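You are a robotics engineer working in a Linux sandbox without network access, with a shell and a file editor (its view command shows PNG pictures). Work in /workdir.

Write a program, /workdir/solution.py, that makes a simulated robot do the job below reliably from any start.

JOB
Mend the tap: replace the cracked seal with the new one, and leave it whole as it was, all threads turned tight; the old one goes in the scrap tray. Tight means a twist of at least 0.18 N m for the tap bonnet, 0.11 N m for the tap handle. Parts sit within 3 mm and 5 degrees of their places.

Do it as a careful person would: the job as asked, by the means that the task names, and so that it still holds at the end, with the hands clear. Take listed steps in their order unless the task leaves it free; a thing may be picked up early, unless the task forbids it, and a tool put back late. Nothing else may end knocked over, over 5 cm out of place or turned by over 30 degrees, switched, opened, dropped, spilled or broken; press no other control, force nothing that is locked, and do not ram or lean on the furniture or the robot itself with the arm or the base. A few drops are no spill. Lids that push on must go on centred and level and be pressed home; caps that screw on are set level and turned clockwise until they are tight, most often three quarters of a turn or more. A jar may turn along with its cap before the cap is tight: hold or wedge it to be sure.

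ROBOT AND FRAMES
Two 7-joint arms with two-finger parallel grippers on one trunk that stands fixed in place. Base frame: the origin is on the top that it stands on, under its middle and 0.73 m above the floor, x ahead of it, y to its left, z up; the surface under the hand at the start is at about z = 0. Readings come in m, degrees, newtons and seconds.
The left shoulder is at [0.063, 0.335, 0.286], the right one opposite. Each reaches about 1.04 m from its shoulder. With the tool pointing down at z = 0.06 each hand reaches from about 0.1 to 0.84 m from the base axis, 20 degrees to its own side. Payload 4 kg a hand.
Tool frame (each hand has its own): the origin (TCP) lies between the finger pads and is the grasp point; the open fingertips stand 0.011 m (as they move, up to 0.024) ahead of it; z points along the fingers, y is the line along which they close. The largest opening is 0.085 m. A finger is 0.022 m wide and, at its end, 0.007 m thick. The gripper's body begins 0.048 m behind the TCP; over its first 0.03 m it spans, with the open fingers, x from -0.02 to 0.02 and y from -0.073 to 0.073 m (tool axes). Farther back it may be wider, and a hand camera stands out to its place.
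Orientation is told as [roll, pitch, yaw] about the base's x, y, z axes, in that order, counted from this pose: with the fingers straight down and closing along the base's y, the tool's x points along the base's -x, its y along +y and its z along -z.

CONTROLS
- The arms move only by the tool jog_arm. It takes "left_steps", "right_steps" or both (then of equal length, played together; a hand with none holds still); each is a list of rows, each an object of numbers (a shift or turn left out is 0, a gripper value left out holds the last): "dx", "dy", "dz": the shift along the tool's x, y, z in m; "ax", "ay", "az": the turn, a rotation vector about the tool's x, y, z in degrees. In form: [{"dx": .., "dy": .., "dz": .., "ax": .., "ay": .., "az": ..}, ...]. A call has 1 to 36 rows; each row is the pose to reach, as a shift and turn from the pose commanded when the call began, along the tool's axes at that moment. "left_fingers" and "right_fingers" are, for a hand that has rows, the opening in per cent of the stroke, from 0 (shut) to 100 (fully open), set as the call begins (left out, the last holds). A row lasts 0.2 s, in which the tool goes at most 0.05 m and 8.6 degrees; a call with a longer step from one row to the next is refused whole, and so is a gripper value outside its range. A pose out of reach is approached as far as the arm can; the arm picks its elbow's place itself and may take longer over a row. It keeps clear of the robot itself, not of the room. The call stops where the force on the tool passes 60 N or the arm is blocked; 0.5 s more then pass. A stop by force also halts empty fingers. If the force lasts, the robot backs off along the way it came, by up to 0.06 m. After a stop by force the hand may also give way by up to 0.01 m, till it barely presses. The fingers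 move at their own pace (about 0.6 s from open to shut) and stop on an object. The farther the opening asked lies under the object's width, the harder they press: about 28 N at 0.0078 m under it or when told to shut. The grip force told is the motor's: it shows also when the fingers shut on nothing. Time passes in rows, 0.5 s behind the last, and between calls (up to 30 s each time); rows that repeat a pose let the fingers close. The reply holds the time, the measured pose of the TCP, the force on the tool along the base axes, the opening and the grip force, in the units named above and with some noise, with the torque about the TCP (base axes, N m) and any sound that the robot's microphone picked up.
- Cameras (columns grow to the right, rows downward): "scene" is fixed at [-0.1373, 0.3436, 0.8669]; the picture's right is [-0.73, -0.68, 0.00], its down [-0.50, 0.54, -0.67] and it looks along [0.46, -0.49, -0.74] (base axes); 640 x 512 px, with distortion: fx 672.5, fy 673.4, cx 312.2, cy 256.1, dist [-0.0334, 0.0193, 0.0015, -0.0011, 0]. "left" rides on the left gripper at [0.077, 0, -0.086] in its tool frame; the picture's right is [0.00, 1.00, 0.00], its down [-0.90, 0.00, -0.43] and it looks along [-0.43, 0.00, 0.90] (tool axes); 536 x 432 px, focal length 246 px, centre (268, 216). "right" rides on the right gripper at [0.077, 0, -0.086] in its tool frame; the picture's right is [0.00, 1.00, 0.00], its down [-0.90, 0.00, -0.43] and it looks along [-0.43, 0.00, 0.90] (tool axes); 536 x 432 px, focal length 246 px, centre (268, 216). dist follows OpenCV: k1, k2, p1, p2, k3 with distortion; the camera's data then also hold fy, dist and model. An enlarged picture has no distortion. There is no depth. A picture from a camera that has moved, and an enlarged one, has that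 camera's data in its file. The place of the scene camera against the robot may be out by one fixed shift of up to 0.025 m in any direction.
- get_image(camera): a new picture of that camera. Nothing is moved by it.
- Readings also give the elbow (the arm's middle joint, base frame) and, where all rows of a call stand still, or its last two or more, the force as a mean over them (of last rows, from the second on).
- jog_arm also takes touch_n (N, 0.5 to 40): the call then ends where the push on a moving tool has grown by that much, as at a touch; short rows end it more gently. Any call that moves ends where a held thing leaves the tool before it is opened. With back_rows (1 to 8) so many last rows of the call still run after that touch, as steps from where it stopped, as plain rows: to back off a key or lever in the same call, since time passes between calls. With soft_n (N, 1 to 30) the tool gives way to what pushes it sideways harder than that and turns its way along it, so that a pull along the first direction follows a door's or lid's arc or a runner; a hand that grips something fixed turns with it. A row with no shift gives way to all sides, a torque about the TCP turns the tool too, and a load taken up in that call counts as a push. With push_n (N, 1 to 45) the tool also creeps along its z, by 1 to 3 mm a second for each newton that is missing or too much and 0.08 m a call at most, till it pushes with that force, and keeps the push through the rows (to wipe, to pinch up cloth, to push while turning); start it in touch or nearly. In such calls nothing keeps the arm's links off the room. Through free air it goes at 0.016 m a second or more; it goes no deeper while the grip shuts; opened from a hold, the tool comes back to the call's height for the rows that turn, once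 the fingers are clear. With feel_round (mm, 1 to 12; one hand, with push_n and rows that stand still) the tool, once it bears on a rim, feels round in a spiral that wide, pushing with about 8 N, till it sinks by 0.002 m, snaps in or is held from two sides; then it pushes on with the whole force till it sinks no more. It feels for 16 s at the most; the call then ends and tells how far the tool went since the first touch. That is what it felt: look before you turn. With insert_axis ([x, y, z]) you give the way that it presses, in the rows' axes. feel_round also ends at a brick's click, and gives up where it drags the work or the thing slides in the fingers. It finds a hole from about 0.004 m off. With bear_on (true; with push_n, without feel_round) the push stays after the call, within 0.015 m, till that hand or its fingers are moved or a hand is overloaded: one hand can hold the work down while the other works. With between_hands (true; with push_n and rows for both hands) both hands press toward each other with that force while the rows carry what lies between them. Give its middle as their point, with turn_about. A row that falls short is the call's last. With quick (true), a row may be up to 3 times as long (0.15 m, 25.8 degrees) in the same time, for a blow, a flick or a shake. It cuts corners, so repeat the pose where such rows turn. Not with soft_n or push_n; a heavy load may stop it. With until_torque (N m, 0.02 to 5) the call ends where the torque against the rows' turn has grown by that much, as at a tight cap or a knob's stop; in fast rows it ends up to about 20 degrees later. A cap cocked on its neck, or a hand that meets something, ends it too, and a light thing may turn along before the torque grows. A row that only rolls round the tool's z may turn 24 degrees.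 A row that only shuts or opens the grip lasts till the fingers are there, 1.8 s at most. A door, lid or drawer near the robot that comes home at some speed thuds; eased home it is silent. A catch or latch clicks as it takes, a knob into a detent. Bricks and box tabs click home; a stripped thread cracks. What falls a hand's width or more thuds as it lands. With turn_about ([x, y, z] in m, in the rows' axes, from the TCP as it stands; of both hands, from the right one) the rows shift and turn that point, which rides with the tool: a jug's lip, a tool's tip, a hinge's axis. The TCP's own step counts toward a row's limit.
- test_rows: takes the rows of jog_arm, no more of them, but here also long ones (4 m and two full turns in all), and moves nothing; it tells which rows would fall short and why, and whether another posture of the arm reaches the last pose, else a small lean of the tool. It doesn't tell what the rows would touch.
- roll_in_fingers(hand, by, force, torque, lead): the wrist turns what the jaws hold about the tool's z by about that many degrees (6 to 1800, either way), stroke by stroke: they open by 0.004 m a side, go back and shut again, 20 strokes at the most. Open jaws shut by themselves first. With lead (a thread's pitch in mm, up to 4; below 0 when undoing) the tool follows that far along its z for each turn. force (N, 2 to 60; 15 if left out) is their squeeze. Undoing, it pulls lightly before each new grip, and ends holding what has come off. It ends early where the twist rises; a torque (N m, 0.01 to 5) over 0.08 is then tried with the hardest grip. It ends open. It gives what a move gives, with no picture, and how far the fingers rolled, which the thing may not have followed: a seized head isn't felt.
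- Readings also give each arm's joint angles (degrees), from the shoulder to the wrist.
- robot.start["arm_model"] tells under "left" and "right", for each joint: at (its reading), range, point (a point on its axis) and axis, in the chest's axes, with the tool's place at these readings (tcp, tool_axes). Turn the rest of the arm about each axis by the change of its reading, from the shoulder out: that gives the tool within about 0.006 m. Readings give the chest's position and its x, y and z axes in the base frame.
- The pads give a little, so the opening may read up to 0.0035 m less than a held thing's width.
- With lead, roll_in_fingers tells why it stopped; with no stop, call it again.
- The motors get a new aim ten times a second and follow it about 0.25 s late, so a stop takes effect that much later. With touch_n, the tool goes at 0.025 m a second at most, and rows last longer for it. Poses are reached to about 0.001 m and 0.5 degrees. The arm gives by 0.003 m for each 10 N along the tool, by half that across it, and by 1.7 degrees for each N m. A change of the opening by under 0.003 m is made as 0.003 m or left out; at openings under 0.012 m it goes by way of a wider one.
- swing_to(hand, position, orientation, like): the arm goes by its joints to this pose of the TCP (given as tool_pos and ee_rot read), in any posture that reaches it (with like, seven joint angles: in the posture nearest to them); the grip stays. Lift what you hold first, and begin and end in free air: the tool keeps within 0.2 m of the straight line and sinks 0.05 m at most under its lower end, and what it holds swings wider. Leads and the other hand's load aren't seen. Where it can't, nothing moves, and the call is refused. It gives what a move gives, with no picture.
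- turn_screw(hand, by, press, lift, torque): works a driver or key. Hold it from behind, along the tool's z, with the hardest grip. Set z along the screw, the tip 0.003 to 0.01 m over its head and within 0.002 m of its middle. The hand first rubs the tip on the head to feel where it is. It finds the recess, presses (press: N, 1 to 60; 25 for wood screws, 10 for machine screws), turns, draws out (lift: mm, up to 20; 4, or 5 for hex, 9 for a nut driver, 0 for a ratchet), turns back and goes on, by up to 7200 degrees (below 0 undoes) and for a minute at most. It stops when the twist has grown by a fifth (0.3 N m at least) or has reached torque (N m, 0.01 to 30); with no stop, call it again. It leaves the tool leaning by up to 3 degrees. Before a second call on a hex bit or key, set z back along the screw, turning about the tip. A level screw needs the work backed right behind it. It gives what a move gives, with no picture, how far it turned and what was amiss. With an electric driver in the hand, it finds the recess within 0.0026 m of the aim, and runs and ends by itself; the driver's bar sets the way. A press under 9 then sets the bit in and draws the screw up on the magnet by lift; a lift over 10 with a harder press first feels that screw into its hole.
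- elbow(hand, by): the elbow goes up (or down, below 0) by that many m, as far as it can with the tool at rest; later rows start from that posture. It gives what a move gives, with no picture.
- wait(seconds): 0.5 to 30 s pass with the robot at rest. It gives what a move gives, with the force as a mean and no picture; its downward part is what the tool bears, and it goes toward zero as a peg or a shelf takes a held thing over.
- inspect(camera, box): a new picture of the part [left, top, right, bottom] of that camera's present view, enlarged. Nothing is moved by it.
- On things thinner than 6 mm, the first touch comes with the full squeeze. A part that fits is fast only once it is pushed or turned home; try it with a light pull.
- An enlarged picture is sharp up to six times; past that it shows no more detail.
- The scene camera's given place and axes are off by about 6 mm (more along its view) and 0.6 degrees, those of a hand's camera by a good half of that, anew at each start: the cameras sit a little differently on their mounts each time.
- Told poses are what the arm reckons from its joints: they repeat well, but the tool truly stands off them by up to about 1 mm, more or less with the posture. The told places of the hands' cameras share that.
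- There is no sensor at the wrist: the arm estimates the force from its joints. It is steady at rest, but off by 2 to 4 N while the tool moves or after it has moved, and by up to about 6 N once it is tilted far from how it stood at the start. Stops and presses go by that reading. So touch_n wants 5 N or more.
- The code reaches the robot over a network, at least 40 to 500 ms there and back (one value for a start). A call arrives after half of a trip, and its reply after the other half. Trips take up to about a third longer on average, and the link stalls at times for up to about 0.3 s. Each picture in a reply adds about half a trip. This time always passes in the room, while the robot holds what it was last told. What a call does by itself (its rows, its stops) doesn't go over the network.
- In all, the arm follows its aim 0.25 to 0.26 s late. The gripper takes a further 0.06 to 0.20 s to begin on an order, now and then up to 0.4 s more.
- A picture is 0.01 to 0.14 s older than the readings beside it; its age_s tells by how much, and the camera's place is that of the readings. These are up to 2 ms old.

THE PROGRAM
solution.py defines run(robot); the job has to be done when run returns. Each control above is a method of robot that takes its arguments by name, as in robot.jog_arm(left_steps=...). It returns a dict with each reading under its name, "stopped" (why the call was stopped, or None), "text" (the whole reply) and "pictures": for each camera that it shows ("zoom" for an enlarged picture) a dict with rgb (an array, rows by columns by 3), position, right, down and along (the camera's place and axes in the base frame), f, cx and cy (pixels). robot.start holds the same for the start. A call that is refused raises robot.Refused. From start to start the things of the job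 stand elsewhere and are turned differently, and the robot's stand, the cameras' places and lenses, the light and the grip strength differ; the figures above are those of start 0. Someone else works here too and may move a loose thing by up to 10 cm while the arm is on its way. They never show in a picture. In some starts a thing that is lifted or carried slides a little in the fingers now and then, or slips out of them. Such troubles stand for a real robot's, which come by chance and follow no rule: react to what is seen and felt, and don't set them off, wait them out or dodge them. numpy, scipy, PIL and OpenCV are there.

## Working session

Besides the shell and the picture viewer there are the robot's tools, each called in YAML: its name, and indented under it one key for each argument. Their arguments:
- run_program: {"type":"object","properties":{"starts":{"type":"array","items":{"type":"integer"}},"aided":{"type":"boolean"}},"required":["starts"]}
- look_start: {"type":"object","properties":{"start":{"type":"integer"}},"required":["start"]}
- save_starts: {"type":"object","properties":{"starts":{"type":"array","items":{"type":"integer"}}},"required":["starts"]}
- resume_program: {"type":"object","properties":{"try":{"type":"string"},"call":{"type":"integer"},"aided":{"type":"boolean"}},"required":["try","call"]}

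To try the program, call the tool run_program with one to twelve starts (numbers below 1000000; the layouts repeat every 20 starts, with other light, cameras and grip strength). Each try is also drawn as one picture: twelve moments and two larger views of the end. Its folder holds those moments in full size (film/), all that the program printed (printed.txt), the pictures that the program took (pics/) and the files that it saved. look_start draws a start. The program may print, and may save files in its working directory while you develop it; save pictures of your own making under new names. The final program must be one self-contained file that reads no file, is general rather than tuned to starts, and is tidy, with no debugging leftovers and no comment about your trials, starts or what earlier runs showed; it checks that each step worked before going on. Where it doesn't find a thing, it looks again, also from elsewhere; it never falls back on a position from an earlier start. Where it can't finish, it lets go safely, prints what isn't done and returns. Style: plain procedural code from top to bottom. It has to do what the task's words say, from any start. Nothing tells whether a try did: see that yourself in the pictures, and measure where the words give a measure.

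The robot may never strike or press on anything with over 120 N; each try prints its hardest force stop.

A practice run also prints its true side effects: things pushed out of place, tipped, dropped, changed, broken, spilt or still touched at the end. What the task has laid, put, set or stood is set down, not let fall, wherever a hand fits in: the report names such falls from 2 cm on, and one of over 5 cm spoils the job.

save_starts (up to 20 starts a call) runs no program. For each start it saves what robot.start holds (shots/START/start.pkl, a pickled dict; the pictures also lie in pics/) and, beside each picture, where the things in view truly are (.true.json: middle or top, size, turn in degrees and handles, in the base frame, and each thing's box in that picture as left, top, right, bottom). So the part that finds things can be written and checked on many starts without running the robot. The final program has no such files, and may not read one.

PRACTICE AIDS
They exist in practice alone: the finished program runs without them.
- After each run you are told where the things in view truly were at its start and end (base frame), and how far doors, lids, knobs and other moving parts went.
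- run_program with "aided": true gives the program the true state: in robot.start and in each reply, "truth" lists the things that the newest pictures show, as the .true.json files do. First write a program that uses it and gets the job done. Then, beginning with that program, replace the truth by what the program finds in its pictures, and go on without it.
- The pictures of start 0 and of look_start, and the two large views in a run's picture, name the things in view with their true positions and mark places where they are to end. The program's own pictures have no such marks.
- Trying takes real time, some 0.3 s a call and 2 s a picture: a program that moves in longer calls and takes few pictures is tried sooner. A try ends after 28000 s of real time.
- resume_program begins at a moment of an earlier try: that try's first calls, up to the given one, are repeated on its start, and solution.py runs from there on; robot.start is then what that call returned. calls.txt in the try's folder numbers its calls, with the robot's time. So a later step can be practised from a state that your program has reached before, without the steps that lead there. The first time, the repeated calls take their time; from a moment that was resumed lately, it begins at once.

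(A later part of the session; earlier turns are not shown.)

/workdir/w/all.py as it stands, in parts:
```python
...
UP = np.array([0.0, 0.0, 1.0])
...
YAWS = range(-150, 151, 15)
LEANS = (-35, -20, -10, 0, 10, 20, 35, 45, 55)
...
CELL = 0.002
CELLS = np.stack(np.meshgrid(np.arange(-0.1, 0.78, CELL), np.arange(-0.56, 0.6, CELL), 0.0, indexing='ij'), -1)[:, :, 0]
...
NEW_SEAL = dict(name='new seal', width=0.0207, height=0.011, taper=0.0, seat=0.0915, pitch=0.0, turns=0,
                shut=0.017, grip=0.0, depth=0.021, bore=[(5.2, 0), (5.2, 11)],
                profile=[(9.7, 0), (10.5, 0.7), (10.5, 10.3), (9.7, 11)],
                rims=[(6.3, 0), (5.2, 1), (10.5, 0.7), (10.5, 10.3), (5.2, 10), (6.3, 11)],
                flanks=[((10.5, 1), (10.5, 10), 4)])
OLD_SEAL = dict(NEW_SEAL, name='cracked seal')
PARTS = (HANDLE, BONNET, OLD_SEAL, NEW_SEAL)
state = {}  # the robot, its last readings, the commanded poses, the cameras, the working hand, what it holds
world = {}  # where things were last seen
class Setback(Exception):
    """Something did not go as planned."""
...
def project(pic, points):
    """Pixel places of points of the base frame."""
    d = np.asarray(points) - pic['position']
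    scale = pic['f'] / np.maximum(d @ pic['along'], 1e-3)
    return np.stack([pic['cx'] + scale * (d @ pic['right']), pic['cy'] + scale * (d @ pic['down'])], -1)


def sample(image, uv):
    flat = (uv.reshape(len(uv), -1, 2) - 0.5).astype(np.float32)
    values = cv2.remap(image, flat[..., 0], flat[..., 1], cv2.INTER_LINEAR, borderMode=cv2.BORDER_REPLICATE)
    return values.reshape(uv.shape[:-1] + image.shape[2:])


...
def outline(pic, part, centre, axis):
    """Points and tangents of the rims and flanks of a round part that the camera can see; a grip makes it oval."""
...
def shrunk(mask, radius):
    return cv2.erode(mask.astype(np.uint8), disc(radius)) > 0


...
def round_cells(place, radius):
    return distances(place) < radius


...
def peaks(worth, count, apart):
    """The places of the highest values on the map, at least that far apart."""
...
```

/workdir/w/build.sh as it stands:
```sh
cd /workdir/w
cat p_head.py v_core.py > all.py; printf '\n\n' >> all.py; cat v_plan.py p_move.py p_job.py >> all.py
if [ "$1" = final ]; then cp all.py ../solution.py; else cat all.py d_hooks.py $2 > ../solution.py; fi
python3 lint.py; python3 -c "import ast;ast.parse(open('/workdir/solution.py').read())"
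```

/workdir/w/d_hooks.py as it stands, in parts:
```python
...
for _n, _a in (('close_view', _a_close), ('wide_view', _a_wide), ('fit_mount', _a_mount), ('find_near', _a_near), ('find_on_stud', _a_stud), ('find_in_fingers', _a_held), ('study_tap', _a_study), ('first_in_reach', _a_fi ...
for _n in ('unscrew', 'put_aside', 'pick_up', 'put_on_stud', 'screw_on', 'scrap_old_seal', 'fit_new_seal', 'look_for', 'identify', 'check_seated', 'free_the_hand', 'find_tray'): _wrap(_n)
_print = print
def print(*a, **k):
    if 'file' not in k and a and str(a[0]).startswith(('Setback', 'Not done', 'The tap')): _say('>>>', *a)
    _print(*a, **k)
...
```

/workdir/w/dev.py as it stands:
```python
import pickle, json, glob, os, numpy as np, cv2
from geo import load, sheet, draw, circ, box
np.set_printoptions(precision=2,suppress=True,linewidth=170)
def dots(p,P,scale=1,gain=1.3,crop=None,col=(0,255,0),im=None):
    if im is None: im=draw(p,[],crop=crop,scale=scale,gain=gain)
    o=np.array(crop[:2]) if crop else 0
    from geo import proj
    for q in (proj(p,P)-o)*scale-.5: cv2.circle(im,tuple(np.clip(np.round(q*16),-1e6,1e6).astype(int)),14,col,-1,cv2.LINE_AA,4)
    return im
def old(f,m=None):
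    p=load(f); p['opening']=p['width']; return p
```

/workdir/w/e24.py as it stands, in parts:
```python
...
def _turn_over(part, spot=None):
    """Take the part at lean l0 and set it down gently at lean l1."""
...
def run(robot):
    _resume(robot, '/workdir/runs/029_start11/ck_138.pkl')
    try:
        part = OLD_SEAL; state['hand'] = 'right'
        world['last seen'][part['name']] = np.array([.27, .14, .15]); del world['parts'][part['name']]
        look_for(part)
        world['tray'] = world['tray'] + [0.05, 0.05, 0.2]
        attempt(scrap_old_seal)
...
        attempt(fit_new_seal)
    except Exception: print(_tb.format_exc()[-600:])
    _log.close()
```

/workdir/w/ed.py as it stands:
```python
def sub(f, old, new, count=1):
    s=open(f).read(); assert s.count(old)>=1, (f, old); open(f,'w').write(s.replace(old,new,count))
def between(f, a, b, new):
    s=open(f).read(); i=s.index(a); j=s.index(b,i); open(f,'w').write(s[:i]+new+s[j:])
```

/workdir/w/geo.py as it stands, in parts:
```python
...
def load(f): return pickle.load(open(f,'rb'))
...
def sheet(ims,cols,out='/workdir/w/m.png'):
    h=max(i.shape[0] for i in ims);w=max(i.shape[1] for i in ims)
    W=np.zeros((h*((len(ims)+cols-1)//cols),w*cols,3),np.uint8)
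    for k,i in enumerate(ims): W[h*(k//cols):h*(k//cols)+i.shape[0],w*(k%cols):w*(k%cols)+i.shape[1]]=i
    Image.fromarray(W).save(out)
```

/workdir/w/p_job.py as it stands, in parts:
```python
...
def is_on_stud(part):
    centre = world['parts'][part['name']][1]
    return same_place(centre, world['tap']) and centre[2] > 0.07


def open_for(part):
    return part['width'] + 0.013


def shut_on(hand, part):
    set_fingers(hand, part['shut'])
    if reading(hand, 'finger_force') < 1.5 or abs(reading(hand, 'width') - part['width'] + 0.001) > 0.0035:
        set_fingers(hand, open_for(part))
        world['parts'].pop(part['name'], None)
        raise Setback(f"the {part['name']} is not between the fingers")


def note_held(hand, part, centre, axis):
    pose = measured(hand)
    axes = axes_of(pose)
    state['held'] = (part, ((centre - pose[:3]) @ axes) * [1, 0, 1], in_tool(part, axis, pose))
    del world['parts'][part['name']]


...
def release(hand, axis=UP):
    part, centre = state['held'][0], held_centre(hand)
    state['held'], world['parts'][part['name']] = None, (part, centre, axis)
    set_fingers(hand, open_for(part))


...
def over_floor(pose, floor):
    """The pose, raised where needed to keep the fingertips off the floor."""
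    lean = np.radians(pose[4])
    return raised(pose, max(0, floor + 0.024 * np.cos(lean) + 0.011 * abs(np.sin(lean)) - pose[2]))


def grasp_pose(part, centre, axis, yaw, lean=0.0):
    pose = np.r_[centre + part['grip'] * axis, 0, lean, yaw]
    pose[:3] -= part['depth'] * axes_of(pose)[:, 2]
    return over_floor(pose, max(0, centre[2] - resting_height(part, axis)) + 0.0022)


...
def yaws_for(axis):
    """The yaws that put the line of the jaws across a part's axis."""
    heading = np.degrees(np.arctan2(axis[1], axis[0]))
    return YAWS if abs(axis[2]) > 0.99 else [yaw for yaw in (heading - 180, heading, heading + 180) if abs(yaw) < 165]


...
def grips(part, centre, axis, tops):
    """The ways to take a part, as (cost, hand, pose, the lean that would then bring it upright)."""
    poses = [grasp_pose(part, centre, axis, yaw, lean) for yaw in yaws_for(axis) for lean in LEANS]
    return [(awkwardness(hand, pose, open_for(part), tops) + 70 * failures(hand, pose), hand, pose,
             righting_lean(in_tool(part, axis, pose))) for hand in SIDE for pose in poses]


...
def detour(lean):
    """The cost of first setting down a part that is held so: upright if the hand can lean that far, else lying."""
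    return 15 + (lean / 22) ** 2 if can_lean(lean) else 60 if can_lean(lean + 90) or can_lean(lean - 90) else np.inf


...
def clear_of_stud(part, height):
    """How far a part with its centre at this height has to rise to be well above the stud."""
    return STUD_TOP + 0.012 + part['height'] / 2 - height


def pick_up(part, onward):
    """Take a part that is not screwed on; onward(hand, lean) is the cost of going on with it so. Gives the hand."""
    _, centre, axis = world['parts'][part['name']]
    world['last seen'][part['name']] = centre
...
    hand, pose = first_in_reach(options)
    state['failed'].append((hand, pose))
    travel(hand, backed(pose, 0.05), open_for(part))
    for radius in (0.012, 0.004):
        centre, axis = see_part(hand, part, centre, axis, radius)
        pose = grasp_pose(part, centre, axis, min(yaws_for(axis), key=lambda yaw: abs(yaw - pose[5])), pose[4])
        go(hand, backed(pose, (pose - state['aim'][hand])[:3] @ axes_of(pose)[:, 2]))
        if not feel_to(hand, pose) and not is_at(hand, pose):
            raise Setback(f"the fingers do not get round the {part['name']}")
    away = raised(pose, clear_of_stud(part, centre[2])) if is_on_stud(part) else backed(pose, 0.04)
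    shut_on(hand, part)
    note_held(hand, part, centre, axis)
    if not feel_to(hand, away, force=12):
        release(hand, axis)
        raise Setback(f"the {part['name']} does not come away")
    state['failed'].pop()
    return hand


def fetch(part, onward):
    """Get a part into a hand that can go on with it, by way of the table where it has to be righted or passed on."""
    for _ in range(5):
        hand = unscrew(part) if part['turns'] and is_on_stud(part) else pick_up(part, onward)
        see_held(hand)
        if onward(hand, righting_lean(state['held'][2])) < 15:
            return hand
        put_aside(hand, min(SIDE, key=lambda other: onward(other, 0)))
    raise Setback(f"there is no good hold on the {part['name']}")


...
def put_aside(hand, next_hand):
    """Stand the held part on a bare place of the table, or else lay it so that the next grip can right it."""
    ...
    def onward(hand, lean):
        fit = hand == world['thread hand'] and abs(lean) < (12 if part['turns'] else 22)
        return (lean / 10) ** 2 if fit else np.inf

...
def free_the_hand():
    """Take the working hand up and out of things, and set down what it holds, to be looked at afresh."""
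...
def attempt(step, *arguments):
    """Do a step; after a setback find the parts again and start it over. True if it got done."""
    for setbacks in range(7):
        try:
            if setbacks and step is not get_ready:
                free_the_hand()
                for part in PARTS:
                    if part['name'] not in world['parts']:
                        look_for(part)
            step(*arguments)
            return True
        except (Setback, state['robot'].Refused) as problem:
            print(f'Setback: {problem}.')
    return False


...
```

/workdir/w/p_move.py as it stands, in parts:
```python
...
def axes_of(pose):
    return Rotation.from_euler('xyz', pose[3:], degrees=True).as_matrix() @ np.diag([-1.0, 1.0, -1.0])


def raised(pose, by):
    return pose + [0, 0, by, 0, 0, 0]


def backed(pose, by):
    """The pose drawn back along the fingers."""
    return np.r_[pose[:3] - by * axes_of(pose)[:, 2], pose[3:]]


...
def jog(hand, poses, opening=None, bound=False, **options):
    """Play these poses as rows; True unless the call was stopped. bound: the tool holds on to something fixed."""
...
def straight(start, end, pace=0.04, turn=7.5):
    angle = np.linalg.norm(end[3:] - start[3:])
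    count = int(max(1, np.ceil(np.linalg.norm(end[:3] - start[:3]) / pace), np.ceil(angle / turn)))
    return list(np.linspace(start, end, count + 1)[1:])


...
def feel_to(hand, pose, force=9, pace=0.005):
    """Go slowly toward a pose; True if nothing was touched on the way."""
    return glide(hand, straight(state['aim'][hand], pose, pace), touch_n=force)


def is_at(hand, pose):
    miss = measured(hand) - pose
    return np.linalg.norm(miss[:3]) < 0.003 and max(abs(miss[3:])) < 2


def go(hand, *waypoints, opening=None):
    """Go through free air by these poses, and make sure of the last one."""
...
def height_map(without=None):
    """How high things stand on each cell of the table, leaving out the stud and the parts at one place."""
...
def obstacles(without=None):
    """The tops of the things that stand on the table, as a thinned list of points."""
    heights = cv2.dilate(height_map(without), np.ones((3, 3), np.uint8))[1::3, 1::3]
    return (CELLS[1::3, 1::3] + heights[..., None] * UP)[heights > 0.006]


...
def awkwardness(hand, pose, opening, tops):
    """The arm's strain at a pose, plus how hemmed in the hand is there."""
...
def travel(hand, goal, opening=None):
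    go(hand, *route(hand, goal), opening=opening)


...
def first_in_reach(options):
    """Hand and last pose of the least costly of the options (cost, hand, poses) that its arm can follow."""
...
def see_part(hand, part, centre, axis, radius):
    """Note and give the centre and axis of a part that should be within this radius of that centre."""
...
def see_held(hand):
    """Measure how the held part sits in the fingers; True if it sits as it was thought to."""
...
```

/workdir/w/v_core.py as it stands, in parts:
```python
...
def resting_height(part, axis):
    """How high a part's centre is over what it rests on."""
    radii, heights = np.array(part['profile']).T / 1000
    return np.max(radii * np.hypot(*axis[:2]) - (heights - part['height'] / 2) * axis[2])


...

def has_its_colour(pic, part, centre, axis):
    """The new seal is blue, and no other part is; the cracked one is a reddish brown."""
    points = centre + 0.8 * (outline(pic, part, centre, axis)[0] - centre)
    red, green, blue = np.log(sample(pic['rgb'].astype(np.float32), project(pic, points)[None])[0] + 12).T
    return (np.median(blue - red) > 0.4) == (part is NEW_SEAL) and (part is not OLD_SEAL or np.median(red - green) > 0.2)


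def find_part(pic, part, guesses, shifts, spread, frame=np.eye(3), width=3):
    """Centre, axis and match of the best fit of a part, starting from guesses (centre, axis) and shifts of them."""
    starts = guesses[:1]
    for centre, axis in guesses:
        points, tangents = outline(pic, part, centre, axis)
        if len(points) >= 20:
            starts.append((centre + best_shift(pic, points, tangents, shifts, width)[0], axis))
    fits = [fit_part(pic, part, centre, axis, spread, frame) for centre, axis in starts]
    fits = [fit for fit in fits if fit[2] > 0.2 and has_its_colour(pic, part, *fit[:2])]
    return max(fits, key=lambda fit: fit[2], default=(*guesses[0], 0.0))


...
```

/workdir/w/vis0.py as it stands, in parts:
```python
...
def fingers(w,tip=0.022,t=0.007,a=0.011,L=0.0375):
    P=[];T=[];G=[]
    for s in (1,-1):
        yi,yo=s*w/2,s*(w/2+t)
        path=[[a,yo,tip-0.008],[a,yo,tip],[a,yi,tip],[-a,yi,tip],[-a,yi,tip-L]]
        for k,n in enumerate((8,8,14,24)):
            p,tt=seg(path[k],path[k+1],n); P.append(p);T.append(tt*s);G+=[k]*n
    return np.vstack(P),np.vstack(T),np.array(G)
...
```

resume_program:
  try: "031_start11"
  call: 160
  aided: true

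```text
start 11: the program ran to its end; ended at 640 s after 151 calls; force stops 0; side effects: drip worn was dropped, not set down; picture: runs/033_start11/film.png
truly, at the start (base frame, m): new seal middle [0.153, 0.238, 0.006], turned 155.0 degrees; tap bonnet middle [0.27, 0.13, 0.089], turned -90.0 degrees; tap handle middle [0.27, 0.13, 0.154], turned -90.0 degrees; drip scrap top [0.226, -0.207, 0.004], turned -71.0 degrees; leaflet middle [0.521, -0.218, 0.133], turned -73.0 degrees; handle rest middle [0.251, -0.037, 0.017], turned -74.0 degrees; scrap tray middle [0.226, -0.207, 0.013], turned -71.0 degrees
truly, at the end (base frame, m): new seal middle [0.126, 0.136, 0.006], turned -116.0 degrees; tap bonnet middle [0.468, 0.136, 0.012], turned -150.0 degrees; tap handle middle [0.144, 0.066, 0.04], turned -109.0 degrees; cracked seal middle [0.253, -0.087, 0.011], turned -3.0 degrees; drip scrap top [0.226, -0.207, 0.004], turned -71.0 degrees; handle rest middle [0.251, -0.036, 0.017], turned -74.0 degrees
Setback: the cracked seal is not between the fingers.
Setback: the fingers do not get round the cracked seal.
Setback: the cracked seal is not where it should be.
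Setback: the fingers do not get round the cracked seal.
Setback: the fingers do not get round the cracked seal.
Setback: the fingers do not get round the cracked seal.
Setback: the fingers do not get round the cracked seal.
639 stopped in row 4 (right hand): the held thing left the tool; the commanded pose is now the measured  ['heard: thud']
e 710, in travel
    go(hand, *route(hand, goal), opening=opening)
    ~~^^^^^^^^^^^^^^^^^^^^^^^^^^^^^^^^^^^^^^^^^^^
  File "solution.py", line 581, in go
    whole = glide(hand, path_by([state['aim'][hand], *waypoints]) + [waypoints[-1]], opening)
  File "solution.py", line 561, in glide
    if not jog(hand, rows, opening if k == 0 else None, **options):
           ~~~^^^^^^^^^^^^^^^^^^^^^^^^^^^^^^^^^^^^^^^^^^^^^^^^^^^^
  File "solution.py", line 540, in jog
    raise Setback(f"the {part['name']} has slipped out of the fingers")
<run_path>.Setback: the new seal has slipped out of the fingers
```

```bash
cd /workdir/runs; cut -c1-230 033_start11/log.txt | grep -v -E "wide|overlook" | sed -n 1,75p
```

```text
 360.8 #139 look_for ['cracked seal']
 360.8 #140 plan right [270.0, 129.0, 172.0] [0.0, 0.0, 0.0] cost 0.1
 360.8 #141   jog r travel 2 [270.3, 129.7, 171.9] [-0.1, 0.1, 0.4] F [-1.6, -0.1, 2.2] Tz 0.12 w 50.3 0.0 el 0.6  
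 362.6 #142 stud cracked seal match 0.71 over seat [-0.1, 0.1, -0.4] err ([15.8, 216.6, 80.1], 'tilt', 90) 001_stud_cracked_seal
 362.6 #142 STEP []
 362.6 #142 scrap_old_seal []
 362.6 #142 pick_up ['cracked seal']
 362.6 #143   jog r travel 20 [281.5, -550.1, 420.7] [-0.2, -0.1, -99.8] F [-2.7, 0.6, 1.4] Tz 0.14 w 50.3 0.1 el 0.71  
 369.1 #144 plan left [270.0, 129.0, 112.0] [0.0, 0.0, 15.0] cost 1.1
 369.1 #145   jog l travel 15 [269.2, 129.1, 161.8] [0.2, 0.1, 14.9] F [-2.1, -1.9, 0.8] Tz 0.01 w 33.1 0.1 el 0.69  
 373.3 #146 see cracked seal match 0.50 [269.3, 129.5, 91.5] [0.0, 0.0, 1.0] moved [-0.7, 0.1, 0.0] err ([15.3, 216.5, 80.5], 'tilt', 90) 002_see_cracked_seal
 373.3 #147   jog l pick_up 2 [269.4, 129.4, 161.9] [0.2, 0.1, 14.9] F [-2.0, -1.9, 0.6] Tz 0.02 w 33.1 0.1 el 0.69  
 375.0 #148   jog l feel_to 10 [268.4, 129.9, 112.5] [0.3, 0.1, 14.9] F [-0.9, 0.1, 1.3] Tz 0.08 w 33.1 0.0 el 0.67  
 377.7 #149 see cracked seal match 0.52 [269.0, 129.5, 91.6] [0.0, 0.0, 1.0] moved [-0.3, -0.1, 0.0] err ([15.0, 216.5, 80.6], 'tilt', 90) 003_see_cracked_seal
 377.7 #150   jog l pick_up 2 [268.6, 129.9, 112.7] [0.2, 0.1, 14.9] F [-1.0, 0.1, 1.2] Tz 0.09 w 33.1 0.1 el 0.67  
 379.4 #151   jog l feel_to 1 [269.2, 129.5, 112.5] [-0.4, -0.2, 14.9] F [-2.9, -0.1, -0.4] Tz 0.04 w 33.1 0.0 el 0.67  
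 380.3 #152   jog l set_finge 1 [269.1, 129.5, 112.5] [-0.4, -0.2, 14.9] F [-2.9, -0.2, -0.8] Tz 0.0 w 17.2 0.1 el 0.67  
 381.5 #153   jog l set_finge 1 [269.1, 129.5, 112.4] [-0.4, -0.2, 14.9] F [-2.9, -0.2, -0.7] Tz 0.01 w 33.1 0.1 el 0.67  
 382.9 #153 >>> Setback: the cracked seal is not between the fingers.
 382.9 #153 free_the_hand []
 382.9 #154   jog l feel_to 12 [269.2, 129.4, 172.6] [-0.5, -0.3, 14.9] F [-0.8, 0.0, -1.3] Tz -0.23 w 33.1 0.0 el 0.69  
 386.0 #154 look_for ['cracked seal']
 386.0 #155   jog l travel 14 [278.7, 550.2, 419.7] [0.0, 0.1, 99.9] F [-2.5, 0.4, -0.6] Tz -0.1 w 33.1 0.1 el 0.71  
 389.9 #156 plan right [270.0, 129.0, 172.0] [0.0, 0.0, 0.0] cost 2.1
 389.9 #157   jog r travel 20 [271.8, 130.3, 171.5] [0.0, -0.3, -0.1] F [-0.9, -1.4, 0.5] Tz 0.05 w 50.3 0.1 el 0.6  
 395.2 #158 stud cracked seal match 0.67 over seat [-0.1, 0.0, -0.4] err ([15.8, 216.5, 80.1], 'tilt', 90) 004_stud_cracked_seal
 407.5 #166 peaks [([256.0, -88.0], 0.33), ([170.0, 56.0], 0.24), ([166.0, 86.0], 0.14), ([-46.0, -458.0], 0.09)]
 407.5 #166 identify ['cracked seal']
 407.5 #167   jog l travel 13 [279.6, 550.7, 419.6] [0.0, 0.2, 100.0] F [-0.9, -1.0, 1.2] Tz 0.03 w 60.5 0.1 el 0.71  
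 412.4 #168 plan right [256.0, -88.0, 130.0] [0.0, 0.0, 0.0] cost 0.0
 412.4 #169   jog r travel 10 [255.1, -88.0, 130.2] [-0.1, 0.0, -0.1] F [-1.7, -1.6, 1.1] Tz 0.14 w 60.5 0.1 el 0.67  
 415.8 #170 see cracked seal match 0.52 [256.1, -87.5, 5.5] [0.0, -0.0, 1.0] moved [0.1, 0.5, 0.0] err ([2.1, -0.5, -5.5], 'tilt', 90) 009_see_cracked_seal
 415.8 #170 see cracked seal match 0.75 [253.6, -86.3, 10.5] [0.07, 1.0, -0.0] moved [-2.4, 1.7, 0.0] err ([-0.4, 0.7, -0.5], 'tilt', 90) 010_see_cracked_seal
 415.8 #170 see cracked seal match 0.78 [252.8, -86.3, 12.8] [0.05, 1.0, -0.01] moved [-0.8, -0.0, 2.3] err ([-1.2, 0.7, 1.8], 'tilt', 90) 011_see_cracked_seal
 415.8 #171 plan right [256.0, -88.0, 130.0] [0.0, 0.0, -60.0] cost 0.4
 415.8 #172   jog r travel 9 [255.7, -88.6, 130.1] [-0.2, 0.1, -60.2] F [-0.9, -0.5, 3.4] Tz 0.01 w 60.5 0.1 el 0.68  
 420.6 #173 see cracked seal match 0.35 [255.8, -88.2, 5.5] [-0.0, -0.0, 1.0] moved [-0.2, -0.2, -0.0] err ([1.8, -1.2, -5.5], 'tilt', 90) 012_see_cracked_seal
 420.6 #173 see cracked seal match 0.58 [253.5, -87.4, 10.5] [0.03, 1.0, 0.0] moved [-2.5, 0.6, 0.0] err ([-0.5, -0.4, -0.5], 'tilt', 90) 013_see_cracked_seal
 420.6 #173 see cracked seal match 0.64 [254.2, -88.2, 7.2] [0.0, 1.0, 0.08] moved [0.7, -0.8, -3.3] err ([0.2, -1.2, -3.8], 'tilt', 90) 014_see_cracked_seal
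 420.6 #174 plan right [256.0, -88.0, 130.0] [0.0, 0.0, -120.0] cost 0.9
 420.6 #175   jog r travel 9 [255.8, -88.3, 129.7] [0.0, 0.1, -119.9] F [0.3, -1.2, -0.1] Tz 0.06 w 60.5 0.0 el 0.69  
 425.6 #176 see cracked seal match 0.44 [257.8, -89.8, 5.5] [-0.0, 0.0, 1.0] moved [1.8, -1.8, -0.0] err ([3.8, -2.8, -5.5], 'tilt', 90) 015_see_cracked_seal
 425.6 #176 see cracked seal match 0.67 [253.6, -87.1, 10.5] [0.05, 1.0, -0.0] moved [-2.4, 0.9, 0.0] err ([-0.4, -0.1, -0.5], 'tilt', 90) 016_see_cracked_seal
 425.6 #176 see cracked seal match 0.68 [254.4, -85.1, 16.9] [0.07, 1.0, 0.02] moved [0.8, 2.0, 6.4] err ([0.4, 1.9, 5.9], 'tilt', 90) 017_see_cracked_seal
 425.6 #176 see cracked seal match 0.52 [256.1, -87.5, 5.5] [0.0, 0.0, 1.0] moved [-0.0, -0.0, 0.0] err ([2.1, -0.5, -5.5], 'tilt', 90) 018_see_cracked_seal
 425.6 #176 see cracked seal match 0.46 [255.8, -87.9, 5.5] [-0.0, 0.0, 1.0] moved [-0.3, -0.4, -0.0] err ([1.8, -0.9, -5.5], 'tilt', 90) 019_see_cracked_seal
 425.6 #176 see cracked seal match 0.51 [257.5, -89.7, 5.5] [0.0, -0.0, 1.0] moved [1.4, -2.2, -0.0] err ([3.5, -2.7, -5.5], 'tilt', 90) 020_see_cracked_seal
 425.6 #176 see cracked seal match 0.83 [253.6, -86.3, 10.5] [0.06, 1.0, -0.0] moved [0.0, 0.0, 0.0] err ([-0.4, 0.7, -0.5], 'tilt', 90) 021_see_cracked_seal
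 425.6 #176 see cracked seal match 0.61 [253.5, -86.0, 10.5] [0.04, 1.0, -0.0] moved [-0.1, 0.3, -0.0] err ([-0.5, 1.0, -0.5], 'tilt', 90) 022_see_cracked_seal
 425.6 #176 see cracked seal match 0.70 [253.6, -87.1, 10.5] [0.05, 1.0, -0.0] moved [-0.1, -0.8, 0.0] err ([-0.4, -0.1, -0.5], 'tilt', 90) 023_see_cracked_seal
 425.6 #176 see cracked seal match 0.71 [253.7, -86.3, 10.5] [0.05, 1.0, 0.0] moved [0.2, 1.0, 0.0] err ([-0.3, 0.7, -0.5], 'tilt', 90) 024_see_cracked_seal
 425.6 #176 see cracked seal match 0.57 [253.5, -87.4, 10.5] [0.03, 1.0, 0.01] moved [-0.0, -0.0, 0.0] err ([-0.5, -0.4, -0.5], 'tilt', 90) 025_see_cracked_seal
 425.6 #176 see cracked seal match 0.68 [253.6, -87.2, 10.5] [0.05, 1.0, 0.0] moved [0.1, 0.2, 0.0] err ([-0.4, -0.2, -0.5], 'tilt', 90) 026_see_cracked_seal
 425.6 #176 see cracked seal match 0.83 [253.7, -86.3, 10.5] [0.06, 1.0, -0.0] moved [0.1, 0.8, 0.0] err ([-0.3, 0.7, -0.5], 'tilt', 90) 027_see_cracked_seal
 425.6 #176 see cracked seal match 0.56 [253.5, -87.4, 10.5] [0.04, 1.0, 0.0] moved [-0.1, -0.3, 0.0] err ([-0.5, -0.4, -0.5], 'tilt', 90) 028_see_cracked_seal
 425.6 #176 see cracked seal match 0.69 [253.6, -87.1, 10.5] [0.05, 1.0, -0.0] moved [-0.0, -0.0, 0.0] err ([-0.4, -0.1, -0.5], 'tilt', 90) 029_see_cracked_seal
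 425.6 #176 scrap_old_seal []
 425.6 #176 pick_up ['cracked seal']
 425.6 #177   jog r travel 16 [280.7, -550.6, 419.7] [0.0, 0.0, -100.1] F [-2.0, -1.6, 3.4] Tz 0.08 w 60.5 0.2 el 0.71  
 432.6 #178 plan left [253.0, -98.0, 28.0] [0.0, -35.0, 86.2] cost 28.4
 432.6 #179   jog l travel 4 [273.8, 407.8, 349.9] [0.2, -2.8, 97.1] F [-0.9, 0.5, -0.7] Tz -0.04 w 33.1 0.2 el 0.7  
 434.8 #180   jog l travel 4 [267.8, 265.0, 280.5] [-0.1, -5.0, 94.3] F [-1.6, -0.2, 0.6] Tz -0.08 w 33.1 0.0 el 0.69  
 436.5 #181   jog l travel 4 [262.6, 123.2, 211.1] [0.2, -7.4, 91.3] F [-2.7, -1.5, -0.3] Tz -0.04 w 33.1 0.0 el 0.68  
 439.8 #182   jog l travel 4 [256.6, -19.9, 141.1] [0.1, -10.4, 88.4] F [-1.1, 1.3, 0.1] Tz 0.11 w 33.1 0.1 el 0.6  
 441.4 #183   jog l travel 4 [251.8, -126.4, 89.1] [0.1, -17.8, 86.2] F [-3.0, -0.4, -0.1] Tz -0.23 w 33.1 0.2 el 0.51  
 442.9 #184   jog l travel 4 [251.2, -126.3, 69.4] [0.0, -35.1, 86.3] F [-2.7, -1.5, -0.6] Tz -0.28 w 33.1 0.0 el 0.43  
 444.6 #185    elbow left [0.21, -0.02, 0.46] [251.4, -126.3, 69.8] [67.7, 65.7, -17.1, 52.4, 23.6, 98.3, 9.9] 
 446.5 #186   jog l travel 1 [251.4, -126.3, 69.6] [0.0, -35.0, 86.3] F [-2.4, -0.3, -1.9] Tz -0.35 w 33.1 0.1 el 0.46  
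 447.6 #187 see cracked seal match 0.87 [253.6, -85.9, 10.6] [0.04, 1.0, 0.0] moved [-0.0, 0.5, 0.1] err ([-0.4, 1.1, -0.4], 'tilt', 90) 030_see_cracked_seal
 447.6 #188   jog l pick_up 2 [252.3, -126.7, 69.8] [0.0, -35.0, 87.7] F [-2.8, -0.7, -1.8] Tz -0.34 w 33.1 0.0 el 0.46  
 449.3 #189   jog l feel_to 11 [253.6, -102.2, 34.7] [0.1, -35.0, 87.6] F [-2.6, -0.6, -3.2] Tz -0.26 w 33.1 0.0 el 0.46 stopped in row 11 (left hand): the force on the tool changed by as much as was asked; the commanded pose now 
 452.4 #189 >>> Setback: the fingers do not get round the cracked seal.
 452.4 #189 free_the_hand []
 452.4 #190   jog l feel_to 13 [251.4, -136.5, 83.7] [0.0, -35.0, 87.6] F [-0.6, 0.3, -4.0] Tz -0.15 w 33.1 0.1 el 0.46  
 455.8 #190 scrap_old_seal []
```

View /workdir/runs/033_start11/film.png

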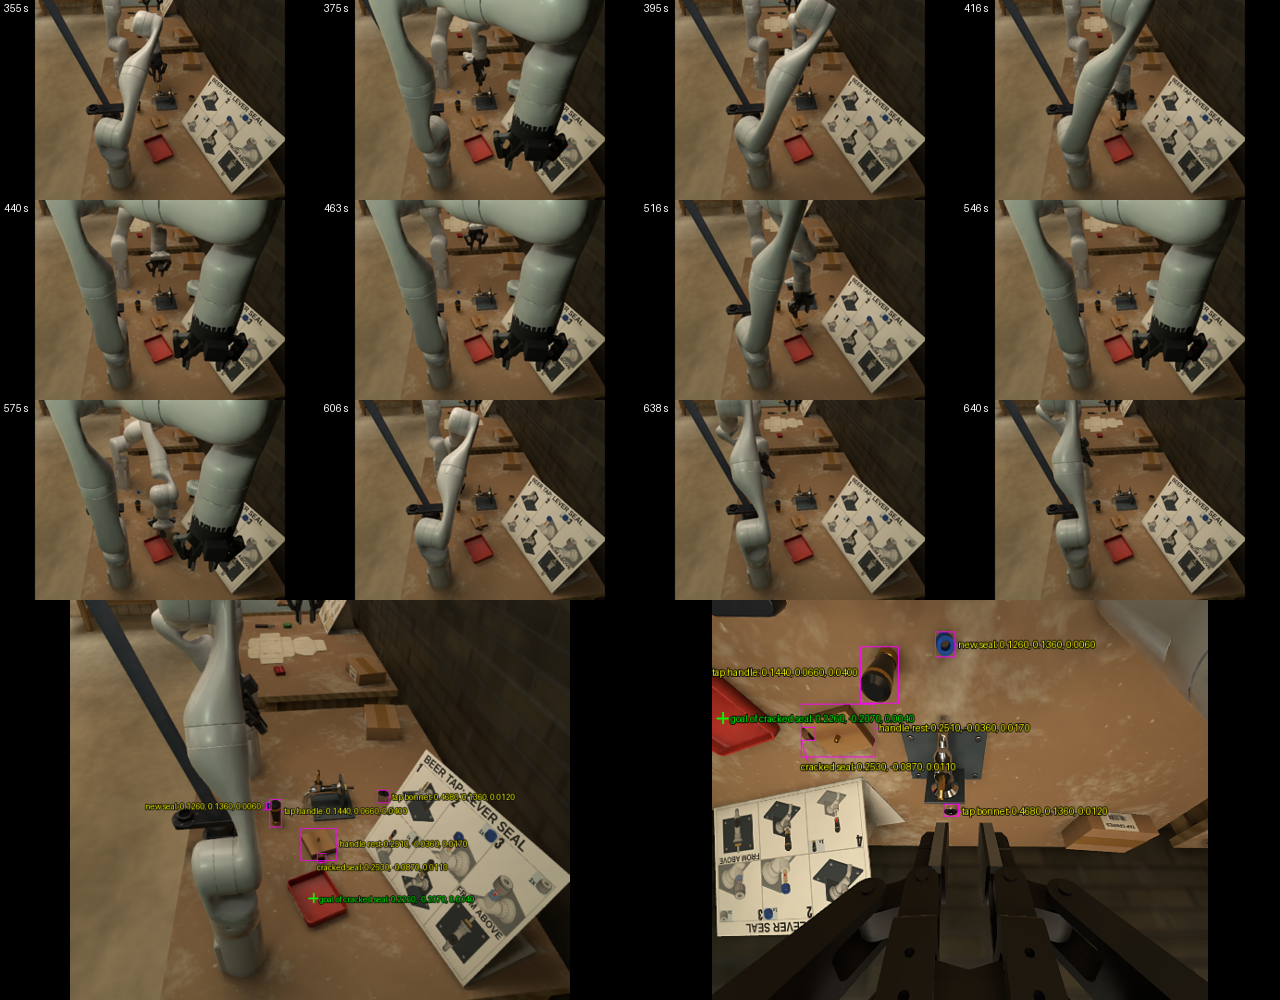

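```bash
cd /workdir/w; grep -E "plan|feel_to 1[01]|Setback" ../runs/033_start11/log.txt | sed -n 12,45p | cut -c1-150; cat > t23.py <<'E'
import sys; exec(open('/workdir/w/all.py').read())
from dev import *
w,s=load('../runs/029_start11/ck_138.pkl'); named={p['name']:p for p in PARTS}
world.update(w); state.update(s); world['parts']={n:(named[n],c,a) for n,(_,c,a) in w['parts'].items()}
ims=[]
for f in sorted(glob.glob('../runs/033_start11/0*see_cracked*'))[2:30:3][:4]+['../runs/033_start11/030_see_cracked_seal.pkl']+sorted(glob.glob('../runs/033_start11/*wide*'))[:1]:
    p=load(f); m=world['clutter']>0; e=m&~shrunk(m,0.002)
    ims.append(dots(p,CELLS[e]))
sheet(ims,3)
E
python3 t23.py
```

```text
 467.4 #198 plan right [254.0, -74.0, 28.0] [0.0, -35.0, -92.2] cost 32.7
 478.8 #205 >>> Setback: the cracked seal is not where it should be.
 507.3 #221 plan right [254.0, -88.0, 130.0] [0.0, 0.0, 0.0] cost 0.0
 510.6 #224 plan right [254.0, -88.0, 130.0] [0.0, 0.0, -60.0] cost 0.4
 516.1 #227 plan right [254.0, -88.0, 130.0] [0.0, 0.0, -120.0] cost 0.9
 528.5 #231 plan left [253.0, -87.0, 32.0] [0.0, 0.0, 85.2] cost 79.5
 535.6 #235   jog l feel_to 10 [253.3, -86.3, 43.0] [0.1, 0.0, 87.8] F [-2.6, -0.4, 2.4] Tz 0.0 w 33.5 0.7 el 0.6 stopped in row 10 (left hand): the f
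 538.3 #235 >>> Setback: the fingers do not get round the cracked seal.
 546.4 #239 plan right [253.0, -86.0, 31.0] [0.0, 0.0, -92.1] cost 79.4
 553.2 #243   jog r feel_to 10 [252.7, -87.7, 43.0] [-0.2, 0.0, -92.2] F [-2.2, -1.6, 2.5] Tz 0.01 w 33.1 0.0 el 0.65 stopped in row 10 (right hand): 
 556.0 #243 >>> Setback: the fingers do not get round the cracked seal.
 564.6 #247 plan left [252.0, -95.0, 30.0] [0.0, -20.0, 87.5] cost 81.3
 572.2 #251   jog l feel_to 11 [252.7, -95.2, 39.9] [-0.2, -20.1, 87.6] F [-2.4, -0.9, 2.5] Tz -0.2 w 33.1 0.0 el 0.53 stopped in row 11 (left hand): 
 575.3 #251 >>> Setback: the fingers do not get round the cracked seal.
 578.7 #253 plan left [253.0, -79.0, 30.0] [0.0, 20.0, 87.7] cost 81.5
 583.9 #257   jog l feel_to 10 [253.0, -73.7, 45.1] [0.4, 20.1, 87.9] F [-0.5, -1.9, 2.4] Tz -0.05 w 33.1 0.3 el 0.62 stopped in row 9 (left hand): th
 586.5 #257 >>> Setback: the fingers do not get round the cracked seal.
 592.9 #259 plan right [152.0, 236.0, 27.0] [0.0, 0.0, 30.0] cost 0.7
 600.5 #263   jog r feel_to 11 [152.5, 237.7, 26.6] [-0.4, 0.0, 29.9] F [-2.0, -1.1, 0.1] Tz 0.17 w 33.1 0.1 el 0.52  
 609.9 #270 plan right [133.0, 158.0, 29.0] [0.0, 0.3, -15.0] cost 0.3
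 623.7 #280 plan right [121.0, 158.0, 28.0] [0.0, -35.0, 0.0] cost 2.5
 628.4 #283   jog r feel_to 10 [121.2, 157.5, 28.0] [-0.4, -35.0, 0.1] F [-1.3, -4.0, 2.3] Tz 0.52 w 33.9 0.1 el 0.54  
 633.9 #287 plan right [319.0, -163.0, 23.0] [0.0, 55.0, -90.0] cost 22.3
```

View /workdir/w/m.png

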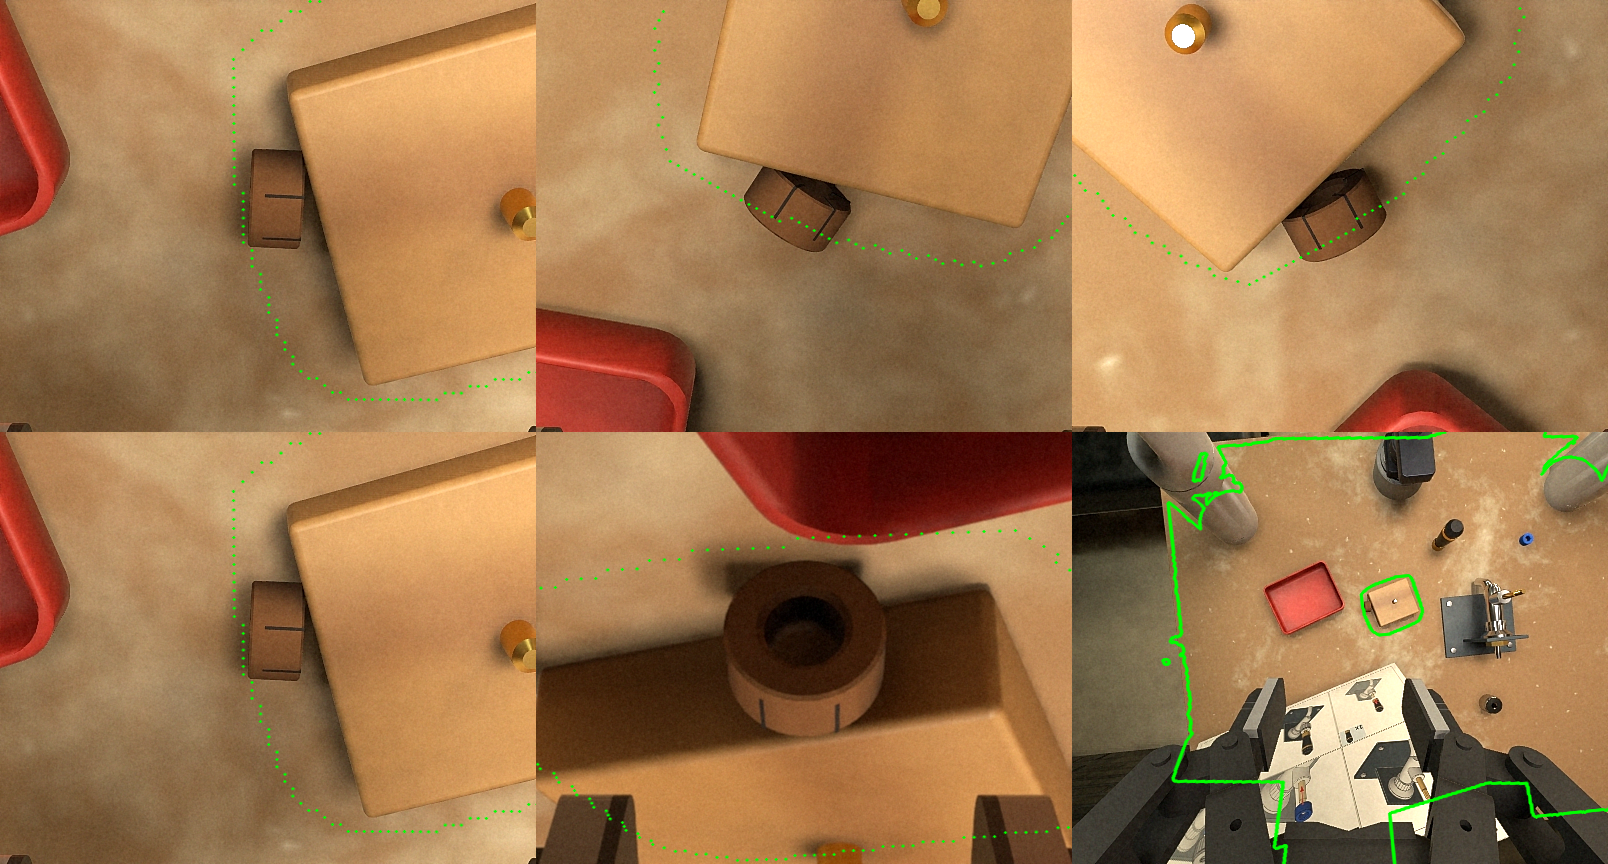

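```bash
cd /workdir/w; cat > t22.py <<'E'
import sys; exec(open('/workdir/w/all.py').read())
from dev import *
P={p['name']:p for p in PARTS}
def col(p,part,c,a):
    d=outline(p,part,c,a)[0]-c
    d=d[np.linalg.norm(np.cross(d,a),axis=1)>0.36*part['width']]
    k=np.log(sample(p['rgb'].astype(np.float32), project(p, c+0.8*d)[None])[0] + 12)
    rg=k[:,0]-k[:,1]; gb=k[:,1]-k[:,2]
    return np.percentile(rg,25),np.median(rg),np.median(rg-gb),np.percentile(rg-gb,25),np.median(gb)
T=[]
for f in sorted(glob.glob('../runs/0[23]*/*_cracked_seal.pkl')):
    p=load(f)
    if 'fit' not in p or p['fit'][2]<0.6 or '/032' in f or '033_start11/00' in f: continue
    c,a=p['fit'][:2]
    if 'held' in f: c,a=p['tool'][0]+p['tool'][1]@c,p['tool'][1]@a
    try: T.append(col(p,OLD_SEAL,c,a))
    except Exception as e: continue
    if T[-1][0]<0.27: print(f,np.round(T[-1],2),p['fit'][2])
print(len(T)); print(np.round(np.percentile(T,[0,3,50,97,100],axis=0),2))
for f in sorted(glob.glob('../runs/032*/*cracked*.pkl'))+sorted(glob.glob('../runs/033*/00[1-4]*cracked*.pkl')):
    p=load(f)
    if p['fit'][2]<0.45 or p['fit'][0][2]>0.1: continue
    print(f[-28:],'%.2f'%p['fit'][2],np.round(p['fit'][0]*1000),np.round(col(p,OLD_SEAL,*p['fit'][:2]),2))
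E
python3 t22.py
```

```text
../runs/029_start13/022_held_cracked_seal.pkl [ 0.27  0.29 -0.07 -0.09  0.34] 0.7476635514018691
146
[[ 0.27  0.29 -0.09 -0.13  0.26]
 [ 0.28  0.31 -0.08 -0.12  0.31]
 [ 0.35  0.37 -0.03 -0.07  0.38]
 [ 0.4   0.41  0.03  0.    0.45]
 [ 0.44  0.52  0.05  0.01  0.54]]
11/004_stud_cracked_seal.pkl 0.59 [270. 129.  91.] [ 0.13  0.18 -0.2  -0.28  0.34]
t11/005_see_cracked_seal.pkl 0.48 [270. 130.  92.] [ 0.14  0.18 -0.2  -0.28  0.38]
t11/006_see_cracked_seal.pkl 0.53 [269. 130.  92.] [ 0.11  0.14 -0.22 -0.32  0.37]
11/010_stud_cracked_seal.pkl 0.62 [270. 129.  91.] [ 0.12  0.17 -0.21 -0.31  0.39]
t11/011_see_cracked_seal.pkl 0.60 [269. 129.  92.] [ 0.09  0.14 -0.18 -0.29  0.32]
t11/012_see_cracked_seal.pkl 0.58 [269. 129.  92.] [ 0.1   0.15 -0.23 -0.31  0.37]
11/001_stud_cracked_seal.pkl 0.71 [270. 130.  91.] [ 0.11  0.17 -0.21 -0.29  0.38]
t11/002_see_cracked_seal.pkl 0.50 [269. 130.  92.] [ 0.13  0.19 -0.2  -0.29  0.37]
t11/003_see_cracked_seal.pkl 0.52 [269. 129.  92.] [ 0.12  0.15 -0.21 -0.31  0.36]
11/004_stud_cracked_seal.pkl 0.67 [270. 129.  91.] [ 0.12  0.18 -0.2  -0.31  0.36]
```

```bash
cd /workdir/w; python3 - <<'E'
from ed import *
between('v_core.py','def has_its_colour(','def find_part(','''def has_its_colour(pic, part, centre, axis):
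    """The new seal is blue, and no other part is; the cracked one is a reddish brown all over."""
    offsets = outline(pic, part, centre, axis)[0] - centre
    outer = offsets[np.argsort(np.linalg.norm(np.cross(offsets, axis), axis=1))[len(offsets) // 2:]]
    red, green, blue = np.log(sample(pic['rgb'].astype(np.float32), project(pic, centre + 0.8 * outer)[None])[0] + 12).T
    if part is OLD_SEAL:
        return np.percentile(red - green, 25) > 0.19
    return (np.median(blue - red) > 0.4) == (part is NEW_SEAL)


''')
between('p_job.py','def pick_up(','def fetch(','''def reach_round(part, onward):
    """Bring an open hand round a part and give the hand, or None if there is no room for the fingers."""
    _, centre, axis = world['parts'][part['name']]
    options = [(cost + min(onward(hand, lean), detour(lean)), hand, [backed(pose, 0.05), pose])
               for cost, hand, pose, lean in grips(part, centre, axis, obstacles(centre)) if cost < np.inf]
    if not any(option[0] < np.inf for option in options):
        return None
    hand, pose = first_in_reach(options)
    state['failed'].append((hand, pose))
    travel(hand, backed(pose, 0.05), open_for(part))
    for radius in (0.012, 0.004):
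        centre, axis = see_part(hand, part, centre, axis, radius)
        pose = grasp_pose(part, centre, axis, min(yaws_for(axis), key=lambda yaw: abs(yaw - pose[5])), pose[4])
        go(hand, backed(pose, (pose - state['aim'][hand])[:3] @ axes_of(pose)[:, 2]))
        if not feel_to(hand, pose) and not is_at(hand, pose):
            free_the_hand()
            return None
    return hand


def drag_clear(part):
    """Draw a part that is hemmed in out into the open, under the shut fingertips."""
    _, centre, axis = world['parts'][part['name']]
    crowd = cv2.GaussianBlur((height_map(centre) > 0.006).astype(np.float32), (0, 0), 0.02 / CELL)
    if is_on_stud(part) or crowd[round_cells(centre, 0.003)].max() < 0.02:
        return
    goal = peaks(np.where(round_cells(centre, 0.035), -crowd, -np.inf), 1, 0)[0]
    way, tops = (goal - centre) * [1, 1, 0], obstacles(centre)
    top = centre + 0.1 * way + resting_height(part, -axis) * UP
    poses = [over_floor(backed(np.r_[top, 0, lean, yaw], 0.024), top[2] - 0.002) for yaw in YAWS for lean in LEANS[:-2]]
    hand, pose = first_in_reach([(awkwardness(hand, pose, 0, tops), hand, [backed(pose, 0.05), pose])
                                 for hand in SIDE for pose in poses])
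    travel(hand, backed(pose, 0.05), 0)
    del world['parts'][part['name']]
    world['last seen'][part['name']] = goal
    feel_to(hand, backed(pose, -0.003), force=6, pace=0.003)
    jog(hand, straight(state['aim'][hand], state['aim'][hand] + np.r_[way, 0, 0, 0], 0.003), bound=True, push_n=7)


def pick_up(part, onward):
    """Take a part that is not screwed on; onward(hand, lean) is the cost of going on with it so. Gives the hand."""
    world['last seen'][part['name']] = world['parts'][part['name']][1]
    hand = reach_round(part, onward)
    if not hand:
        drag_clear(part)
        raise Setback(f"the fingers do not get round the {part['name']}")
    (_, centre, axis), pose = world['parts'][part['name']], state['aim'][hand]
    away = raised(pose, clear_of_stud(part, centre[2])) if is_on_stud(part) else backed(pose, 0.04)
    shut_on(hand, part)
    note_held(hand, part, centre, axis)
    if not feel_to(hand, away, force=12):
        release(hand, axis)
        raise Setback(f"the {part['name']} does not come away")
    state['failed'].pop()
    return hand


''')
sub('p_job.py',"for setbacks in range(7):","for setbacks in range(10):")
sub('d_hooks.py',"'free_the_hand', 'find_tray')","'free_the_hand', 'find_tray', 'drag_clear')")
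sub('e24.py',"""        hand = pick_up(NEW_SEAL, lambda h, l: (l / 5) ** 2); see_held(hand); put_aside(hand, hand); _turn_over(NEW_SEAL); world['parts']['new seal'] = world['first places'][3]
        attempt(fit_new_seal)
""","")
E
sh build.sh x e24.py; cat e24.py | tail -12
```

```text
undefined set() unused {None} long [1266] lines 1462
    world['last seen'][part['name']] = world['parts'].pop(part['name'])[1] + [0.04, -0.05, 0.1]
    look_for(part); c = world['parts'][part['name']]; _say('FOUND', _f(c[1], 1000), _f(c[2], 1, 2), _err(part['name'], c[1]))
def run(robot):
    _resume(robot, '/workdir/runs/029_start11/ck_138.pkl')
    try:
        part = OLD_SEAL; state['hand'] = 'right'
        world['last seen'][part['name']] = np.array([.27, .14, .15]); del world['parts'][part['name']]
        look_for(part)
        world['tray'] = world['tray'] + [0.05, 0.05, 0.2]
        attempt(scrap_old_seal)
    except Exception: print(_tb.format_exc()[-600:])
    _log.close()
```

resume_program:
  try: "031_start11"
  call: 160
  aided: true

```text
start 11: the program ran to its end; ended at 514 s after 85 calls; force stops 0; side effects: none; picture: runs/034_start11/film.png
truly, at the start (base frame, m): new seal middle [0.153, 0.238, 0.006], turned 155.0 degrees; tap bonnet middle [0.27, 0.13, 0.089], turned -90.0 degrees; tap handle middle [0.27, 0.13, 0.154], turned -90.0 degrees; drip scrap top [0.226, -0.207, 0.004], turned -71.0 degrees; leaflet middle [0.521, -0.218, 0.133], turned -73.0 degrees; handle rest middle [0.251, -0.037, 0.017], turned -74.0 degrees; scrap tray middle [0.226, -0.207, 0.013], turned -71.0 degrees
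truly, at the end (base frame, m): tap bonnet middle [0.468, 0.136, 0.012], turned -150.0 degrees; cracked seal middle [0.228, -0.199, 0.01], turned -17.0 degrees; drip scrap top [0.225, -0.21, 0.004], turned -70.0 degrees; scrap tray middle [0.225, -0.21, 0.013], turned -70.0 degrees; handle rest middle [0.251, -0.036, 0.017], turned -74.0 degrees; leaflet middle [0.521, -0.218, 0.133], turned -73.0 degrees
Setback: the fingers do not get round the cracked seal.
```

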